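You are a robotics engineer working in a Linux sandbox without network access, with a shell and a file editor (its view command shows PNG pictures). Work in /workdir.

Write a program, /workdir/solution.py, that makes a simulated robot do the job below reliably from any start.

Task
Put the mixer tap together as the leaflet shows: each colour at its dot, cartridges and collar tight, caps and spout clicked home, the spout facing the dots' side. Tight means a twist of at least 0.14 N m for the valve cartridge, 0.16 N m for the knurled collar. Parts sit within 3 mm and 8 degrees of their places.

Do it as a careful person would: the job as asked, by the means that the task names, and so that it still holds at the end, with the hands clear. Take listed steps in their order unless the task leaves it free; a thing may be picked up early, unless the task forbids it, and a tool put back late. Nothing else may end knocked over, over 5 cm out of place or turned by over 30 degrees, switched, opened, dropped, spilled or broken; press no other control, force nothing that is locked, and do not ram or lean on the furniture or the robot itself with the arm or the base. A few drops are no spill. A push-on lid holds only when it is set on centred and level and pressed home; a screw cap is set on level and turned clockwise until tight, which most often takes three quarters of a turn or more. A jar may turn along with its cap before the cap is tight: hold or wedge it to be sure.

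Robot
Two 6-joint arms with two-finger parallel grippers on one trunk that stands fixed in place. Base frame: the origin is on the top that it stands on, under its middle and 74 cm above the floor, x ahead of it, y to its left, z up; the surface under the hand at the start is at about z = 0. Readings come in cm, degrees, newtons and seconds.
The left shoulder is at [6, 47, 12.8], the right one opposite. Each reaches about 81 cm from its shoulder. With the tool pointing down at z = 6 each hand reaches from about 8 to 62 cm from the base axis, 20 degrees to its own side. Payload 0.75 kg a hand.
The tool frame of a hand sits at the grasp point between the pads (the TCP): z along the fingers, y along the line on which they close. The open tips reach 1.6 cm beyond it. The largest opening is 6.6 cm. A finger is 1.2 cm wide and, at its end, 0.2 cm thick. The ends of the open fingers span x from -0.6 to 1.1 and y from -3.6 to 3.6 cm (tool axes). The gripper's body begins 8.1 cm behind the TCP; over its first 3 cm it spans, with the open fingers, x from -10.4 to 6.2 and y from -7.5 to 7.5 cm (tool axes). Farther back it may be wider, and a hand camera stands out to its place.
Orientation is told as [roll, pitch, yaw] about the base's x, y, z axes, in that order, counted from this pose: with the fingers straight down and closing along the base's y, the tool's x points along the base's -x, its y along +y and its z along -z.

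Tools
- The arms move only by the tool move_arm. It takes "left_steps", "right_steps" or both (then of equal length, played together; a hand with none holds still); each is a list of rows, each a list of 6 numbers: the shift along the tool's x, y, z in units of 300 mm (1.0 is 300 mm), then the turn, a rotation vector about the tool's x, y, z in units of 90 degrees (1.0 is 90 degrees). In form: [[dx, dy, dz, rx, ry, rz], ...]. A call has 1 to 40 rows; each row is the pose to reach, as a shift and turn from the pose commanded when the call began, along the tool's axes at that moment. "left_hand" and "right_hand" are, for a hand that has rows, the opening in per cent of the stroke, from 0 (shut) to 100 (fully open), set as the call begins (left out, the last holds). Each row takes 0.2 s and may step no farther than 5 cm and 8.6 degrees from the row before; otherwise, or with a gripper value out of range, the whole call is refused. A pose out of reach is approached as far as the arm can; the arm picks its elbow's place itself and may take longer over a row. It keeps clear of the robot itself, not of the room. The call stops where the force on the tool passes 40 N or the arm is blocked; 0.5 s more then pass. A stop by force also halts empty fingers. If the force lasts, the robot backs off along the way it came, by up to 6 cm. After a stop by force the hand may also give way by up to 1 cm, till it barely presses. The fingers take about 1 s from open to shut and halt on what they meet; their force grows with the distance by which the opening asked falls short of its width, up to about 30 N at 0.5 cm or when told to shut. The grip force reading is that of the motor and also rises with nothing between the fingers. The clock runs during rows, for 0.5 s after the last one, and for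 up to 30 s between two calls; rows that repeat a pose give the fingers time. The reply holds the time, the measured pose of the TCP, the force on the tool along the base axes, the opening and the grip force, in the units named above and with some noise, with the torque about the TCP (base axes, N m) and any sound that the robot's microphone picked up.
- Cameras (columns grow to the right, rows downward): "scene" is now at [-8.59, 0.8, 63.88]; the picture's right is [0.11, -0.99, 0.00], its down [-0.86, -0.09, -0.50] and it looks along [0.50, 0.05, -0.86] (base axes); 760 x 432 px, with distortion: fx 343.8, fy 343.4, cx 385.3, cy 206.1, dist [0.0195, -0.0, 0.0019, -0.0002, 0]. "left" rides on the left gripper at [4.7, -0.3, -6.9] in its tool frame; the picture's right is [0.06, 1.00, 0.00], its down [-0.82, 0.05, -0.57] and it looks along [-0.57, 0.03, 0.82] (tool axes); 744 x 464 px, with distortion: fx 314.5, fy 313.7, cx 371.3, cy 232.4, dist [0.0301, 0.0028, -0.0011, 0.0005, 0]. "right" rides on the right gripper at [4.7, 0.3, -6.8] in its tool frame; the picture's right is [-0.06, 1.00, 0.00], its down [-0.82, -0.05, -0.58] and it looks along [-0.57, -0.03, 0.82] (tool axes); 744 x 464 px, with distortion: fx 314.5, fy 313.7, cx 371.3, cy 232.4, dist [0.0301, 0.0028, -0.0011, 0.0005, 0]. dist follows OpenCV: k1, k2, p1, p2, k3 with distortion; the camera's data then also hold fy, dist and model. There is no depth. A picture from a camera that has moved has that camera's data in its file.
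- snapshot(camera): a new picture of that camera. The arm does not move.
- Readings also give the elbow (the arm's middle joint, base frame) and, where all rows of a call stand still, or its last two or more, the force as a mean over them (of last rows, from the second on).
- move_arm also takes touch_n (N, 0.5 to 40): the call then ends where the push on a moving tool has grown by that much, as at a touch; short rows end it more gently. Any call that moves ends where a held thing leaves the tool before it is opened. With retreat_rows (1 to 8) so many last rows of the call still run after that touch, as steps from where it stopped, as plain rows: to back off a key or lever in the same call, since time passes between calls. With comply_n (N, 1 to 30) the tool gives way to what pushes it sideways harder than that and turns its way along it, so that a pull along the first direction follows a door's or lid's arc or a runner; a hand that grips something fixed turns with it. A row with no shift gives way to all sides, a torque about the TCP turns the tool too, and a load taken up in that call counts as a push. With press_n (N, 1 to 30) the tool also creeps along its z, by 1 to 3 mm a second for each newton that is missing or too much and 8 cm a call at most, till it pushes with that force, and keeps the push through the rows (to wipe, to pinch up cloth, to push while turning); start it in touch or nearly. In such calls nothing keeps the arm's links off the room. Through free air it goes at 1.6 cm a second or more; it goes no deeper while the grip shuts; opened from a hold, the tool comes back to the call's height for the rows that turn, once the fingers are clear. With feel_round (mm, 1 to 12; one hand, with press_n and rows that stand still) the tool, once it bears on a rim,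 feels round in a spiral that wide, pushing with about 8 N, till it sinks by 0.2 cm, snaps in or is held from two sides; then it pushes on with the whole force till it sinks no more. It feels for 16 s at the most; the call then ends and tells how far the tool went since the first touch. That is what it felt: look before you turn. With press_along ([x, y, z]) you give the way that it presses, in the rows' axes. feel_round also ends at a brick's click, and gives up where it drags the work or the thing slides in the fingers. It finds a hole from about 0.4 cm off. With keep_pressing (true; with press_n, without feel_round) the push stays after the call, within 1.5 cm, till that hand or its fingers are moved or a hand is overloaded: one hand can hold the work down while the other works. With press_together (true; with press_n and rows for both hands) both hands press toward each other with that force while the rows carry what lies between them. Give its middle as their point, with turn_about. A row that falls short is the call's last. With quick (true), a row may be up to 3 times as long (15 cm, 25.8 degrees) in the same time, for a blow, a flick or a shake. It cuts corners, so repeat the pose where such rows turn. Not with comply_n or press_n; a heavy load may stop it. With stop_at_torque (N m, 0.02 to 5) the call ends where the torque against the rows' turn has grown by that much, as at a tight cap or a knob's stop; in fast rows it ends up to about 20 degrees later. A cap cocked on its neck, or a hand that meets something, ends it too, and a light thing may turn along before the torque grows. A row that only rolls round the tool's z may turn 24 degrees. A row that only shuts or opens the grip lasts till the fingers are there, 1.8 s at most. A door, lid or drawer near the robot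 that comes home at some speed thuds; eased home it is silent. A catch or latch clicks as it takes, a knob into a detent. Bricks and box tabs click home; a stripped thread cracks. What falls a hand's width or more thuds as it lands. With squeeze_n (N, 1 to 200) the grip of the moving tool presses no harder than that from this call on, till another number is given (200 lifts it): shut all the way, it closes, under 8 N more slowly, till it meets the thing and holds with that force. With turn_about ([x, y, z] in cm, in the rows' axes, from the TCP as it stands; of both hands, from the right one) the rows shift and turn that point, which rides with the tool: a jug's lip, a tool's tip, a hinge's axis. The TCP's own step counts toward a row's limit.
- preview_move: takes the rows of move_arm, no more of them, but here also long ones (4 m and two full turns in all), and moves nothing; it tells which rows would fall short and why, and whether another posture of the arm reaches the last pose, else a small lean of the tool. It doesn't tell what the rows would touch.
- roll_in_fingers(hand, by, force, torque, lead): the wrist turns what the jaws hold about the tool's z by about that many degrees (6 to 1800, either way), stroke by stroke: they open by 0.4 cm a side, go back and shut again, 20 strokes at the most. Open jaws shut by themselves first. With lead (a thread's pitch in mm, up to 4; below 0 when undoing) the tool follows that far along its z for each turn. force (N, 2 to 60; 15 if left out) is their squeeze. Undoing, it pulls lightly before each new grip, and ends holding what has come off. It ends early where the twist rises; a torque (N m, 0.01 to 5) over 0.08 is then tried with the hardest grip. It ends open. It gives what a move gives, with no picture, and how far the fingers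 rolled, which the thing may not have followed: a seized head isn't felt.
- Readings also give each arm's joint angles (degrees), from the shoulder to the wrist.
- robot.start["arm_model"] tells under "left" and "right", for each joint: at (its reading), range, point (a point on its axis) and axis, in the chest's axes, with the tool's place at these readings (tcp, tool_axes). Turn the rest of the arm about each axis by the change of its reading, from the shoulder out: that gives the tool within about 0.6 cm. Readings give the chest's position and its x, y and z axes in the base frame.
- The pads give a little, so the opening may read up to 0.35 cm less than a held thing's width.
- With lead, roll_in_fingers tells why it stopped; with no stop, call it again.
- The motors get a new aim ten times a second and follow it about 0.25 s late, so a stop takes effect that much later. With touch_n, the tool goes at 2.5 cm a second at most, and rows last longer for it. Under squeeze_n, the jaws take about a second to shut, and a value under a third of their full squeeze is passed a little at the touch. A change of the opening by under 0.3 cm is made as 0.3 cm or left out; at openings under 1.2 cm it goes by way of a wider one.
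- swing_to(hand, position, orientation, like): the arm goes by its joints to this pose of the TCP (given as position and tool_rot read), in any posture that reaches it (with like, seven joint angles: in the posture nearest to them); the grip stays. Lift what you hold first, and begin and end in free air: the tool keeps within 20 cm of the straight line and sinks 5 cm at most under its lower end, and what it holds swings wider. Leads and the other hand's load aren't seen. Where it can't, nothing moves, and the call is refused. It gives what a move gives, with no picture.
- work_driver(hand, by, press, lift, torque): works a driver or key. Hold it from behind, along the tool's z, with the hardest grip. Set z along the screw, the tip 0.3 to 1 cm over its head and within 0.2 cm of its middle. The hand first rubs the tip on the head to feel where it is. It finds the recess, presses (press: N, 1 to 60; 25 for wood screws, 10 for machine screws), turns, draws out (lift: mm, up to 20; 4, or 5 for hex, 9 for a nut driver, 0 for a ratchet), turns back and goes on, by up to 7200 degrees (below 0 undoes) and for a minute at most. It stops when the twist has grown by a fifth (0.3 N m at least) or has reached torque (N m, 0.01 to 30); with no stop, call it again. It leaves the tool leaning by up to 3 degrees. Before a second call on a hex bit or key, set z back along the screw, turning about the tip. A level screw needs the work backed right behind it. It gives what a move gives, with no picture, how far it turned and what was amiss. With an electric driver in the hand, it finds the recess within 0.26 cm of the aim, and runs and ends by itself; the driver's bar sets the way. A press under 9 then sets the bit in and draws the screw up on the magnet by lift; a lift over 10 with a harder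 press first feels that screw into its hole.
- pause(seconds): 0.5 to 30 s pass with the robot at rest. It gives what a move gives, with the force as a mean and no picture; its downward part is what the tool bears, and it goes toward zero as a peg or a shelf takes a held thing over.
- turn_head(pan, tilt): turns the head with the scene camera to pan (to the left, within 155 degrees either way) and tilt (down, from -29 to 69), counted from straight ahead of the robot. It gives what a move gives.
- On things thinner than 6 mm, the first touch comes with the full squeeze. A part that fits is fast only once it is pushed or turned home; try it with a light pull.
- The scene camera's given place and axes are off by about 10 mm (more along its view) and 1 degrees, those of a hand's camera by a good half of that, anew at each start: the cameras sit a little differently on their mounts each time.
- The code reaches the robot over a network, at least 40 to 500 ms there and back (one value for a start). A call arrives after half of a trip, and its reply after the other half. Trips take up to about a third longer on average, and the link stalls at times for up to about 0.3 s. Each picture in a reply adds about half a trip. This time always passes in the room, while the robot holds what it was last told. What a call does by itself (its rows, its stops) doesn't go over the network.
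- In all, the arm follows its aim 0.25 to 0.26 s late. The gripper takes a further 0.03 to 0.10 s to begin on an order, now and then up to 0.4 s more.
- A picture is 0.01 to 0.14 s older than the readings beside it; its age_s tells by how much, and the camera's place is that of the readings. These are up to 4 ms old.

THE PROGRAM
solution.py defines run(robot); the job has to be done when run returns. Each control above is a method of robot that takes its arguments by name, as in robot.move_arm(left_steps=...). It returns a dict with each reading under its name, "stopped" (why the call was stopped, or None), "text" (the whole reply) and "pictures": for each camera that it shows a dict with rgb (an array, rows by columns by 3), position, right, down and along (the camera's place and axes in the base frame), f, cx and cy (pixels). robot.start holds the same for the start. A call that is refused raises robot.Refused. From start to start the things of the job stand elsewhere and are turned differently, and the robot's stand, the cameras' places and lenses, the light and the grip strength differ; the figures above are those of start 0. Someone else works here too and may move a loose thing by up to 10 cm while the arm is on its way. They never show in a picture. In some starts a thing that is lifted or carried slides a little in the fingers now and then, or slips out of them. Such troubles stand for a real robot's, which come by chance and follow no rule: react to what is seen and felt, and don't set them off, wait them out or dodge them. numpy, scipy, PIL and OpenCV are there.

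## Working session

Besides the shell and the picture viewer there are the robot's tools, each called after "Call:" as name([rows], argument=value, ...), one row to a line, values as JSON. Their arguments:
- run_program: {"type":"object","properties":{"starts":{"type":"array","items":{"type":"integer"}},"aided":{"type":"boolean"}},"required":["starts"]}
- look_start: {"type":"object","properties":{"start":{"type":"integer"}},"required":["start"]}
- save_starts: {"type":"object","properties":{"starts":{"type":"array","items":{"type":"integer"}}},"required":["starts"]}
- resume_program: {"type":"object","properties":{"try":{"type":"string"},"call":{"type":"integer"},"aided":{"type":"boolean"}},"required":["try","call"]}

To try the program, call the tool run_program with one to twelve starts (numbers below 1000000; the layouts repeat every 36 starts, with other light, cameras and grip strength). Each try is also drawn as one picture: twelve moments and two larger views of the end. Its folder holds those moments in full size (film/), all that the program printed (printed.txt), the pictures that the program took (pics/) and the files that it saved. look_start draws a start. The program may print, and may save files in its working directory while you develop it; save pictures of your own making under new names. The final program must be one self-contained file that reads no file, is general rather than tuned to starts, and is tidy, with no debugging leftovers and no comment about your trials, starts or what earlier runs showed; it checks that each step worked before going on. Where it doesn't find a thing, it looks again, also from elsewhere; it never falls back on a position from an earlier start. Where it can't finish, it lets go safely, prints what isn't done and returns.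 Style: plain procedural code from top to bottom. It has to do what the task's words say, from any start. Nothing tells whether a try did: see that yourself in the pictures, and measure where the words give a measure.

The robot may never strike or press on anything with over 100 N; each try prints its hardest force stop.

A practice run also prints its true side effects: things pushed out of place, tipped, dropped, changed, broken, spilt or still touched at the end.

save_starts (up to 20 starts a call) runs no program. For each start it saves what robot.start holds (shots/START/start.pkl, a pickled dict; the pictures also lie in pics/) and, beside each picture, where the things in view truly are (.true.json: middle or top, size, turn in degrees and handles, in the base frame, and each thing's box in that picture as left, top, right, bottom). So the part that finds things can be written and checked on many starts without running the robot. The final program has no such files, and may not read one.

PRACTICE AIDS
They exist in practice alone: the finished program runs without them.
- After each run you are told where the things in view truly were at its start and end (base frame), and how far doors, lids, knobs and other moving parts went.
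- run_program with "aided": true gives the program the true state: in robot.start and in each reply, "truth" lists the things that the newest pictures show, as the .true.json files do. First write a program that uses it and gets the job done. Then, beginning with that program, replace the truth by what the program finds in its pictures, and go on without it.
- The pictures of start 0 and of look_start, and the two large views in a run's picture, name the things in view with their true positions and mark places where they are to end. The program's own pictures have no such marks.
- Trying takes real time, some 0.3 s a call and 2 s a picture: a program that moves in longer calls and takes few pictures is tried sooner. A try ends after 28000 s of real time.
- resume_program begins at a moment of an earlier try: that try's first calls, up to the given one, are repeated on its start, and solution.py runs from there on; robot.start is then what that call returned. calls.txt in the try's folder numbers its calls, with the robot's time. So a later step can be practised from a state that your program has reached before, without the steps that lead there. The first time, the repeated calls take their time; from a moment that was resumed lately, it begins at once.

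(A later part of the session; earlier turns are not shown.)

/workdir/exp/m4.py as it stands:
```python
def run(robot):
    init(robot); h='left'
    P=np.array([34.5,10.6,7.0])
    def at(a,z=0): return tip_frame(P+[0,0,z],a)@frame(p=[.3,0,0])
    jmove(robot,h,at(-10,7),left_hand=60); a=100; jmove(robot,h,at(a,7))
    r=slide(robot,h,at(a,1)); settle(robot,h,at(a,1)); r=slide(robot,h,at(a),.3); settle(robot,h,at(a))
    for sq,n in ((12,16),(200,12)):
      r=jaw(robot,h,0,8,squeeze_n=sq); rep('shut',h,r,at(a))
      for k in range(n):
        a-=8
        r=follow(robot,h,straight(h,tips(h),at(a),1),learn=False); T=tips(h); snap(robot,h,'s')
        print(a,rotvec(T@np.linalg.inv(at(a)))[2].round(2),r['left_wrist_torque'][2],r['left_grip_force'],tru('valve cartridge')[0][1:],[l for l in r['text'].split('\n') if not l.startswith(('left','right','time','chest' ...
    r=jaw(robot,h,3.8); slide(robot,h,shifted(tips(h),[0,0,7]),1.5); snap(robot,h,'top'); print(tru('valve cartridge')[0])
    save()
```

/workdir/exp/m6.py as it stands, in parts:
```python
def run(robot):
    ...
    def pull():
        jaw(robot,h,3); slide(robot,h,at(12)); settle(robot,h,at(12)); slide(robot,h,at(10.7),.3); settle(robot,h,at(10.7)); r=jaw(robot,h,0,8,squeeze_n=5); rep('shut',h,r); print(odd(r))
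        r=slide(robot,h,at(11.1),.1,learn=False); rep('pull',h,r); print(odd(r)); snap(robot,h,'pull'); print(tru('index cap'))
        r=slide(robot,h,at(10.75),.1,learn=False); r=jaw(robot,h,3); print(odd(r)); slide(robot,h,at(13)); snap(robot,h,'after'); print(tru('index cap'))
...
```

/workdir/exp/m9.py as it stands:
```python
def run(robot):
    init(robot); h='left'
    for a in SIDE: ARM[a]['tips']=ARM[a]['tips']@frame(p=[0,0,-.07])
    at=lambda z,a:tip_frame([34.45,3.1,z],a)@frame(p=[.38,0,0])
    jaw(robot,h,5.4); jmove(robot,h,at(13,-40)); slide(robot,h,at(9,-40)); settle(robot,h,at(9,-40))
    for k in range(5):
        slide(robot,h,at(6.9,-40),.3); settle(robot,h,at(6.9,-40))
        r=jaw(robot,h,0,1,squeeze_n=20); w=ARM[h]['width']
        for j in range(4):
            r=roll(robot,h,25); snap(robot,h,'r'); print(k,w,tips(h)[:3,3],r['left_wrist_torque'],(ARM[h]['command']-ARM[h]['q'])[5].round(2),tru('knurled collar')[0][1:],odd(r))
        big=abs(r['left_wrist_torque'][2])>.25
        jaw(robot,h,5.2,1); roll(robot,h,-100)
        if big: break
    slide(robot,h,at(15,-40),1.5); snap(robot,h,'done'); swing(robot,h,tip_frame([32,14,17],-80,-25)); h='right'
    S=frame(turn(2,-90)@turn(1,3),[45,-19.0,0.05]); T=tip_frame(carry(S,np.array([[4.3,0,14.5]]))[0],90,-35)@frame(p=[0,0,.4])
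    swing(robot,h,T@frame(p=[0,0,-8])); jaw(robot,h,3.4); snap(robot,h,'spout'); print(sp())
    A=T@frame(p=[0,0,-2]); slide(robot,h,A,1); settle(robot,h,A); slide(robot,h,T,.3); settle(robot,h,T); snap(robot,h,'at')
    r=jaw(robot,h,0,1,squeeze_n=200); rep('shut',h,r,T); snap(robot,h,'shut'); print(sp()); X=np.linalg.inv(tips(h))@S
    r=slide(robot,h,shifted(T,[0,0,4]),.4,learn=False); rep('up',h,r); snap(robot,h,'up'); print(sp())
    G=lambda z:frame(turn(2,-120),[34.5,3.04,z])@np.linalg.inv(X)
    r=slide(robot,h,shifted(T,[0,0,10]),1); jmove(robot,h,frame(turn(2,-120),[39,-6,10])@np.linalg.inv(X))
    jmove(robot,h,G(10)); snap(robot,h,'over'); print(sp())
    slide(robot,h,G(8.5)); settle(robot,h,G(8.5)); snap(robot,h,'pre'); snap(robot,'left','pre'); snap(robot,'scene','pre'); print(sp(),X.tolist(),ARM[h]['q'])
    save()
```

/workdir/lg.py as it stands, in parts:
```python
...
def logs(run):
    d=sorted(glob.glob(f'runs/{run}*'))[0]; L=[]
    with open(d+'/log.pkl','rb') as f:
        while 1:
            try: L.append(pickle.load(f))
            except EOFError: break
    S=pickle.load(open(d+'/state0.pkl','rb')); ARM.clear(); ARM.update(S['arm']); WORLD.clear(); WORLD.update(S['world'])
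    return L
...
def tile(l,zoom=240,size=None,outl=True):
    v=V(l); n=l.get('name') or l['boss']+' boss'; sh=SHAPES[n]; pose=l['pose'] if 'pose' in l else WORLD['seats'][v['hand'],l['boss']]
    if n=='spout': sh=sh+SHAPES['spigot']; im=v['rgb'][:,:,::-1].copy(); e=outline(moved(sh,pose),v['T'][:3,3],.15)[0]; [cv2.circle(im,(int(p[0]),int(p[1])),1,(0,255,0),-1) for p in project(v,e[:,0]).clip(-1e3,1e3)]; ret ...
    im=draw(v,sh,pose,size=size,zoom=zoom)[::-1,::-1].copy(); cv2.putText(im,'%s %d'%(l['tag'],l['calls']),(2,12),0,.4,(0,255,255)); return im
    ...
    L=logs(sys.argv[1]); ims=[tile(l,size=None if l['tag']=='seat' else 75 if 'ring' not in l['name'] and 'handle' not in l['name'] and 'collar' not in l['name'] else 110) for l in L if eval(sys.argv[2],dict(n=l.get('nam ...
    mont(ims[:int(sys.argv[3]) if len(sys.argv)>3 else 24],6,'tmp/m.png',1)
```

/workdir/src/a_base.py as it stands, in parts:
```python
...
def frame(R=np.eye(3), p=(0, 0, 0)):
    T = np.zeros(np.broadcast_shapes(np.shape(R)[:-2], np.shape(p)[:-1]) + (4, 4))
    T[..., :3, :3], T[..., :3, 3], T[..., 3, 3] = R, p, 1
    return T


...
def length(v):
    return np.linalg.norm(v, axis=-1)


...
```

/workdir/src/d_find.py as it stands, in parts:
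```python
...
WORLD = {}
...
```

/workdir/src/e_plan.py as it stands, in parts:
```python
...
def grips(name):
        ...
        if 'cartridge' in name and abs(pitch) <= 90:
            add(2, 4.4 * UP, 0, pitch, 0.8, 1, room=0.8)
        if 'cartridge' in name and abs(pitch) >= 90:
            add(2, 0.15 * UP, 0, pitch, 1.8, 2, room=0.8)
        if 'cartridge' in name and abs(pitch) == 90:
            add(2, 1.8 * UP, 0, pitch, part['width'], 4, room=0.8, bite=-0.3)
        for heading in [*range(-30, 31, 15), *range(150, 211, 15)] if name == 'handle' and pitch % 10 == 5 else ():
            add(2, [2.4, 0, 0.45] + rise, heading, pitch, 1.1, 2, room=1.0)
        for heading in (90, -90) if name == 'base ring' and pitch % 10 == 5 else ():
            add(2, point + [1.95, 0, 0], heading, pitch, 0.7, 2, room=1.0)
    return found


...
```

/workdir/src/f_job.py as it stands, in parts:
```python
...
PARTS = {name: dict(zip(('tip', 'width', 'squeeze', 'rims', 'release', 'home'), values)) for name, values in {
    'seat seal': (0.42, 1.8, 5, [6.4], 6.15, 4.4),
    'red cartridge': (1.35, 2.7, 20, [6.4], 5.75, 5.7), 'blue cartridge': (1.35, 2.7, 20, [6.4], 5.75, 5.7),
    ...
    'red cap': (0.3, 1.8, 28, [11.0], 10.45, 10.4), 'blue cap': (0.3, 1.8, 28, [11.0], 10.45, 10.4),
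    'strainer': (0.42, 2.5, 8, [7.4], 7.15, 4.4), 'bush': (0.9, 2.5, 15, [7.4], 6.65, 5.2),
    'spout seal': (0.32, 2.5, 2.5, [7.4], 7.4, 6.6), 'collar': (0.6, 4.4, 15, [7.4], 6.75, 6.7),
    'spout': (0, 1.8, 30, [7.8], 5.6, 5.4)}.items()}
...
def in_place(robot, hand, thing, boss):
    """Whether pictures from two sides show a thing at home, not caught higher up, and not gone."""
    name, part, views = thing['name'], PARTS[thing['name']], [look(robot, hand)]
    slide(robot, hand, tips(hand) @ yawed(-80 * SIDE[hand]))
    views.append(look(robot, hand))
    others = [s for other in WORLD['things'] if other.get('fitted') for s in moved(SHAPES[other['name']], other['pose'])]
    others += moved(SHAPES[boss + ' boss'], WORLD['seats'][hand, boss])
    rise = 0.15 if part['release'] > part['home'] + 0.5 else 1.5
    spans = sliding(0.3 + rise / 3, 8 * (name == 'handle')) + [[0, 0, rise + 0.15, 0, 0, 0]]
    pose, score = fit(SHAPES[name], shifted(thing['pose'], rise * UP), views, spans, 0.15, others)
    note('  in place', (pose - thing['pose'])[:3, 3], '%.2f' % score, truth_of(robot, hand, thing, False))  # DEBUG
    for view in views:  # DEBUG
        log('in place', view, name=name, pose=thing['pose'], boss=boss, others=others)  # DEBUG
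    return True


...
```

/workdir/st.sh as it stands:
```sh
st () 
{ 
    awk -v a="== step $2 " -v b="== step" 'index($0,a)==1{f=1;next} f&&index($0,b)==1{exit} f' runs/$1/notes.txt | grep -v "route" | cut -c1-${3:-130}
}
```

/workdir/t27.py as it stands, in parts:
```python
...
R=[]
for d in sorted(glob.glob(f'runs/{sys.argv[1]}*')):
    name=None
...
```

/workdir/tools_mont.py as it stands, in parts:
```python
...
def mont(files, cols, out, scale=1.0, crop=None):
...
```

```bash
cd /workdir; cat > t33.py <<'E'
from lg import *
ims=[]
for r in ('046_start53','046_start82','046_start72','046_start54'):
    L=logs(r); S=[l for l in L if l.get('name')=='spout seal' and l['tag'] in('held','placed','in place')][-5:]+[l for l in L if l.get('name')=='collar' and l['tag']=='screwed']
    for l in S: ims.append(tile(dict(l,pose=l['pose']),zoom=200,size=75))
    k=L.index(S[-1]) if 0 else [i for i,l in enumerate(L) if l is S[-1]][0]
    print(r,[(l['tag'],t['centre'],t['tilt']) for l in L[k-4:] for t in l['truth'] if t['name']=='spout seal'][-4:])
mont(ims,6,'tmp/m.png',1)
E
python3 t33.py
```

```text
046_start53 [('watch', [29.4, 8.0, 6.9], 31), ('watch', [29.4, 8.0, 6.9], 31), ('watch', [29.4, 8.0, 6.9], 31), ('placed', [29.5, 8.1, 7.0], 0)]
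046_start82 [('locate', [34.6, 3.0, 7.0], 0), ('locate', [34.6, 3.0, 7.0], 0), ('held', [34.6, 3.0, 7.0], 0), ('locate', [34.6, 3.0, 7.0], 0)]
046_start72 [('locate', [34.6, 3.0, 7.0], 0), ('locate', [34.6, 3.0, 7.0], 0), ('held', [34.6, 3.0, 7.0], 0), ('locate', [34.6, 3.0, 7.0], 0)]
046_start54 [('locate', [34.6, 3.1, 7.0], 0), ('locate', [34.6, 3.1, 7.0], 0), ('held', [34.6, 3.1, 7.0], 0), ('locate', [34.6, 3.0, 7.0], 0)]
```

View /workdir/tmp/m.png

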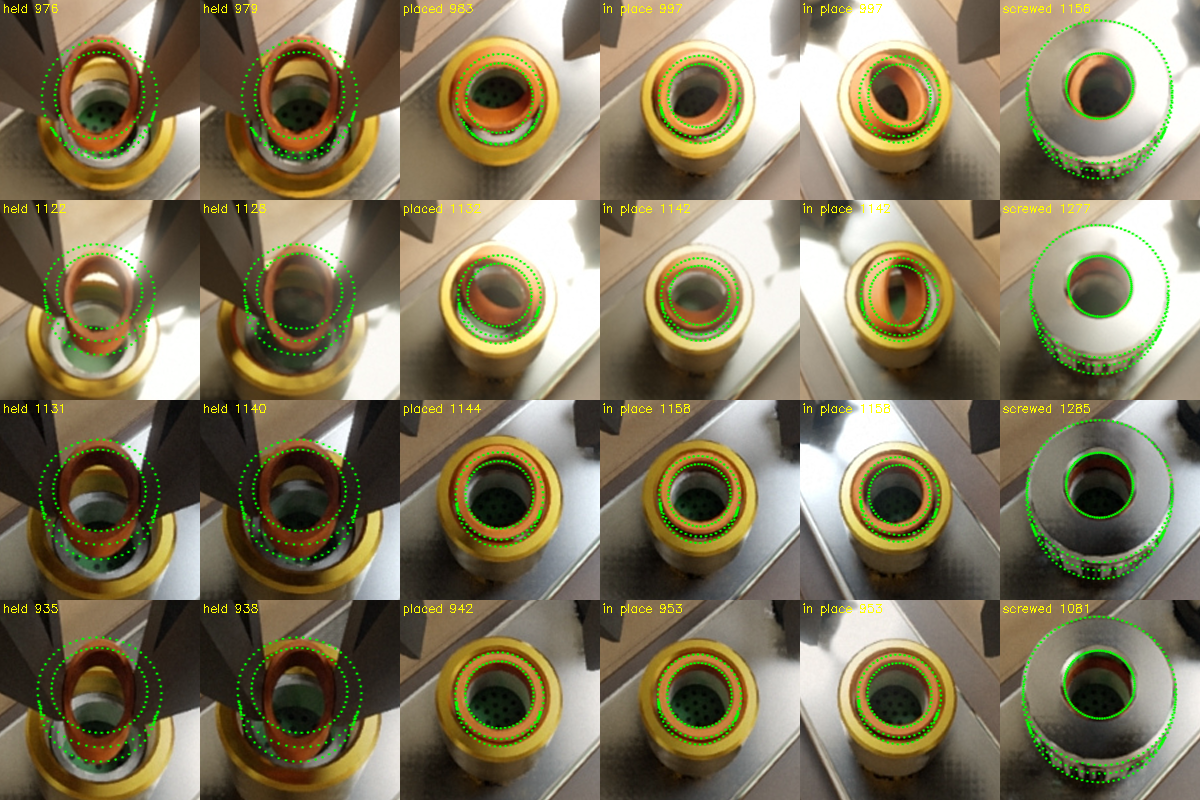

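```bash
cd /workdir; cat > t34.py <<'E'
from lg import *
import collections
D=collections.defaultdict(list)
for d in sorted(glob.glob(f'runs/{sys.argv[1]}*')):
    L=logs(d[5:]); ax={}
    for b,y in WORLD['bosses'].items():
        p=(WORLD['tap']@frame(p=[0,y,0]))[:2,3]
        c=[t['centre'][:2] for l in L[::3] for t in l['truth'] if length(np.array(t['centre'][:2])-p)<1.8 and t['name'] in('valve cartridge','knurled collar','index cap') and t['tilt']<1 and t['centre'][2] in(8.1,7.1,10.9,11.0)]
        if c: ax[b]=np.median(c,0)
    for i,l in enumerate(L):
        if l['tag']=='held' and i and L[i-1]['tag']=='held' and L[i-2]['tag']=='locate' and l['pose'][2,3]>7 and l['name']!='spout':
            h=l['view']['hand']; b=min(ax,key=lambda b:length(ax[b]-l['pose'][:2,3])) if ax else 0
            if not b or (h,b) not in WORLD['seats']: continue
            tt=[t for t in l['truth'] if t['name'].split()[-1]==l['name'].split()[-1] and length(np.array(t['centre'][:2])-ax[b])<1.5 and t['centre'][2]>7.5]
            if not tt: continue
            t=max(tt,key=lambda t:t['centre'][2]); e=(np.array(t['centre'][:2])-ax[b])-(l['pose'][:2,3]-WORLD['seats'][h,b][:2,3])
            hh={'seat seal':.4,'strainer':.4,'spout seal':.4,'bush':.7,'base ring':.4,'shroud':1.7,'handle':.8,'collar':.9}.get(l['name'],.6 if 'cap' in l['name'] else 2.9)
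            ez=t['centre'][2]-hh-(l['pose'][2,3]-WORLD['seats'][h,b][2,3])
            D[l['name'].replace('red ','').replace('blue ','')].append(np.r_[e@l['tips'][:2,:2],ez])
for n,v in D.items():
    v=np.array(v); print('%-11s'%n,len(v),'mean',v.mean(0),'sd',v.std(0),'x',np.sort(v[:,0])[[0,1,-2,-1]])
print(np.array(D['spout seal']).T)
v=np.concatenate([v for v in D.values()]); print(np.corrcoef(v.T))
E
python3 t34.py 046
```

```text
seat seal   22 mean [ 0.02 -0.01  0.06] sd [0.08 0.04 0.13] x [-0.1  -0.07  0.15  0.2 ]
cartridge   22 mean [ 0.03 -0.02  0.  ] sd [0.08 0.04 0.14] x [-0.11 -0.1   0.15  0.18]
base ring   22 mean [ 0.04 -0.02  0.02] sd [0.09 0.04 0.11] x [-0.14 -0.09  0.23  0.32]
shroud      22 mean [ 0.02 -0.    0.02] sd [0.07 0.04 0.13] x [-0.12 -0.11  0.13  0.14]
handle      22 mean [ 0.02 -0.02  0.06] sd [0.08 0.04 0.15] x [-0.16 -0.09  0.14  0.23]
cap         23 mean [ 0.01 -0.02  0.03] sd [0.11 0.04 0.12] x [-0.35 -0.12  0.14  0.16]
strainer    11 mean [-0.02 -0.03 -0.09] sd [0.05 0.03 0.07] x [-0.11 -0.07  0.01  0.11]
bush        11 mean [ 0.01 -0.01  0.  ] sd [0.09 0.03 0.12] x [-0.15 -0.08  0.12  0.21]
spout seal  11 mean [-0.01 -0.   -0.05] sd [0.07 0.03 0.11] x [-0.12 -0.08  0.09  0.12]
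collar      11 mean [-0.04 -0.03 -0.05] sd [0.06 0.04 0.08] x [-0.17 -0.11  0.03  0.04]
[[-0.12  0.06 -0.06 -0.07 -0.05  0.09  0.03  0.12 -0.01 -0.08  0.01]
 [-0.02  0.05 -0.   -0.03 -0.05  0.   -0.06  0.01 -0.    0.03  0.04]
 [-0.04 -0.02 -0.03 -0.09  0.02  0.11 -0.04  0.03 -0.36 -0.   -0.1 ]]
[[ 1.   -0.12  0.23]
 [-0.12  1.    0.25]
 [ 0.23  0.25  1.  ]]
```

```bash
cd /workdir; . ./st.sh; st 046_start53 14 150 | head -8; st 046_start75 0 150; grep -h -A1 "last look" runs/046*/notes.txt | grep "in hand" | grep -v "\[0. 0. 0.\]" | cut -c1-90 | head -50 | paste - - ; echo; for n in "seat seal" "cartridge" "base ring" shroud handle "cap " strainer bush "spout seal" collar; do echo -n "$n: "; cat runs/046*/notes.txt | awk -v n="$n" '/^[a-z].*(left|right)/{on=index($0,n)>0} on&&/last look/{g=1;next} g&&/in hand/{sub(/.*in hand \[[^]]*\] /,""); print $1; g=0}' | sort -n | tr '\n' ' ' | cut -c1-60; echo; done
```

```text
spout seal middle left [56.56 29.37] cost 0.8 head -150 pitch 10 w 2.5 
  locate [ 0.17 -0.14  0.  ] 0.82
  locate [0.08 0.06 0.  ] 0.66
  at [-0.02  0.04  0.12]
  shut 1.79
  in hand [0.1 0.  0. ] 1.38 w 1.79 [29.7, 8.0, 8.9] tilt 0 yaw -76.0
  down 7.42 [0. 0.] [-0.    0.04 -0.11] [ 0.07 -0.06  0.05] [-1.2  1.  -0.8] 0.05
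  last look
seat seal red left [16.1  19.38] cost 0.0 head -60 pitch 0 w 1.8 
  locate [0.09 0.07 0.  ] 0.35
  locate [ 0.06 -0.18  0.  ] 0.34
  at [-0.04  0.    0.05]
  shut 1.7
  in hand [0. 0. 0.] 0.54 w 1.7 [34.4, 10.4, 8.3] tilt 1 yaw 13.0
  down 6.18 [0. 0.] [-0.03  0.03 -0.1 ] [-0.05  0.05  0.01] [-1.2  1.5 -1.6] 0.01
  last look
  in hand [0. 0. 0.] 0.46 w 1.7 [34.3, 10.6, 6.8] tilt 1 yaw 13.0
  placed [34.5, 10.6, 5.3] tilt 50 yaw 51.0
  tamp [ 0.03 -0.04  0.85] [-3.4  4.6 10.7] 0.0 0.85
  in place [0.   0.05 0.55] 0.38 [34.5, 10.6, 5.2] tilt 43 yaw 54.0
  in hand [0.1 0.  0. ] 0.20 w 4.51 [29.5, 0.6, 4.8] tilt 0 yaw 159.0	  in hand [0.2 0.  0. ] 0.96 w 2.43 [29.6, 8.0, 7.6] tilt 1 yaw -147.0
  in hand [ 0.1  0.  -0.2] 1.17 w 4.41 [34.4, 10.6, 5.1] tilt 4 yaw -30.0	  in hand [ 0.1  0.  -0.1] 0.82 w 4.41 [34.5, -4.5, 5.2] tilt 5 yaw -91.0
  in hand [0.1 0.  0. ] 0.82 w 4.2 [34.5, 3.0, 7.6] tilt 0 yaw 178.0	  in hand [ 0.2  0.  -0.1] 0.91 w 4.41 [34.4, 10.6, 4.9] tilt 0 yaw -89.0
  in hand [ 0.1  0.  -0.1] 0.81 w 4.5 [34.5, -4.5, 5.1] tilt 4 yaw 127.0	  in hand [0.1 0.  0. ] 0.98 w 2.58 [34.5, -4.5, 8.6] tilt 0 yaw 54.0
  in hand [0.1 0.  0. ] 0.86 w 4.4 [34.5, 10.6, 4.8] tilt 0 yaw 90.0	  in hand [ 0.3  0.  -0.3] 0.86 w 4.4 [34.5, -4.6, 5.2] tilt 5 yaw -61.0
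  in hand [ 0.   0.  -0.1] 1.06 w 3.82 [34.5, -4.5, 7.1] tilt 3 yaw -100.0	  in hand [0.1 0.  0. ] 1.16 w 2.44 [34.5, 3.0, 7.6] tilt 4 yaw -128.0
  in hand [0.2 0.  0. ] 0.94 w 4.2 [34.5, 3.0, 7.7] tilt 0 yaw -118.0	  in hand [0.1 0.  0. ] 1.08 w 2.59 [29.5, 5.5, 8.6] tilt 1 yaw -27.0
  in hand [0.1 0.  0. ] 0.51 w 4.48 [29.4, 5.6, 5.0] tilt 1 yaw 126.0	  in hand [ 0.   0.  -0.2] 0.79 w 4.4 [29.5, -9.5, 5.2] tilt 0 yaw -149.0
  in hand [-0.1  0.   0. ] 0.90 w 2.29 [29.5, -9.5, 10.5] tilt 8 yaw -179.0	  in hand [-0.1  0.   0. ] 0.64 w 4.22 [29.5, -2.0, 7.6] tilt 0 yaw -33.0
  in hand [ 0.2  0.  -0.2] 0.83 w 4.53 [34.5, -4.6, 5.2] tilt 2 yaw 110.0	  in hand [ 0.   0.  -0.1] 1.06 w 2.3 [34.5, -4.5, 9.7] tilt 5 yaw -180.0
  in hand [0.2 0.  0. ] 0.82 w 2.45 [34.5, 2.9, 7.6] tilt 4 yaw -4.0	  in hand [0.1 0.  0. ] 0.52 w 4.52 [29.5, 5.6, 5.0] tilt 4 yaw 51.0
  in hand [ 0.1  0.  -0.3] 0.77 w 4.52 [29.5, -9.5, 5.2] tilt 10 yaw -105.0	  in hand [ 0.   0.  -0.1] 1.06 w 1.67 [29.5, 5.5, 11.0] tilt 7 yaw 65.0
  in hand [0.1 0.  0. ] 1.31 w 1.56 [29.5, -2.0, 7.7] tilt 0 yaw 1.0	  in hand [0.  0.  0.1] 0.82 w 4.26 [29.5, -2.0, 7.6] tilt 0 yaw -66.0
  in hand [ 0.   0.  -0.1] 0.81 w 4.4 [34.5, -4.4, 5.2] tilt 12 yaw -150.0	  in hand [0.1 0.  0. ] 0.77 w 4.3 [34.5, 3.0, 7.7] tilt 0 yaw -70.0
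  in hand [0.2 0.  0. ] 0.87 w 2.56 [34.5, 10.5, 8.6] tilt 0 yaw -56.0	  in hand [0.3 0.  0. ] 0.23 w 4.44 [34.5, 10.5, 5.1] tilt 8 yaw 87.0
  in hand [-0.1  0.   0. ] 0.97 w 2.32 [34.5, 10.5, 9.5] tilt 4 yaw 180.0	  in hand [0.7 0.  0. ] 1.28 w 2.48 [34.5, 2.9, 7.8] tilt 0 yaw -1.0
  in hand [0.2 0.  0. ] 0.42 w 1.6 [34.7, 2.6, 7.5] tilt 19 yaw 119.0	  in hand [0.1 0.  0. ] 0.69 w 4.49 [29.4, 5.6, 5.0] tilt 0 yaw 173.0
  in hand [ 0.2  0.  -0.4] 1.05 w 4.41 [29.5, -9.5, 5.8] tilt 18 yaw -118.0	  in hand [-0.1  0.  -0.1] 1.13 w 2.32 [29.5, -9.5, 10.4] tilt 6 yaw 90.0
  in hand [0.1 0.  0. ] 1.05 w 2.44 [29.5, -2.0, 7.6] tilt 0 yaw 126.0	  in hand [ 0.1  0.  -0.1] 1.00 w 2.58 [34.5, -4.5, 8.7] tilt 0 yaw 118.0
  in hand [ 0.1  0.  -0.1] 1.24 w 2.44 [34.6, 3.1, 7.5] tilt 4 yaw 134.0	  in hand [0.2 0.  0. ] 0.93 w 4.2 [34.5, 3.0, 7.6] tilt 0 yaw -57.0

seat seal: 0.46 0.52 0.79 0.87 0.89 0.90 0.94 0.95 0.96 0.97 0.99 0.99 

cartridge: 0.85 0.85 0.87 0.88 0.89 0.93 0.94 0.97 0.98 0.99 1.00 1.01 

base ring: 0.20 0.23 0.45 0.51 0.51 0.52 0.69 0.77 0.79 0.81 0.81 0.82 

shroud: 0.83 0.90 0.91 0.96 1.00 1.02 1.02 1.02 1.05 1.06 1.06 1.06 

handle: 0.64 0.73 0.76 0.80 0.90 0.90 0.92 0.93 0.94 0.95 0.96 0.97 

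cap : 0.74 0.76 0.76 0.81 0.83 0.87 0.87 0.88 0.90 0.90 0.91 0.91 

strainer: 0.82 0.96 0.96 1.05 1.16 1.20 1.24 1.25 1.28 1.30 1.38 

bush: 0.87 0.96 0.96 0.97 1.06 1.07 1.14 1.18 1.22 1.23 1.30 

spout seal: 0.42 0.82 0.84 0.91 1.03 1.05 1.11 1.14 1.22 1.31 1.32 

collar: 0.58 0.64 0.77 0.82 0.82 0.82 0.86 0.88 0.93 0.94 1.04 
```

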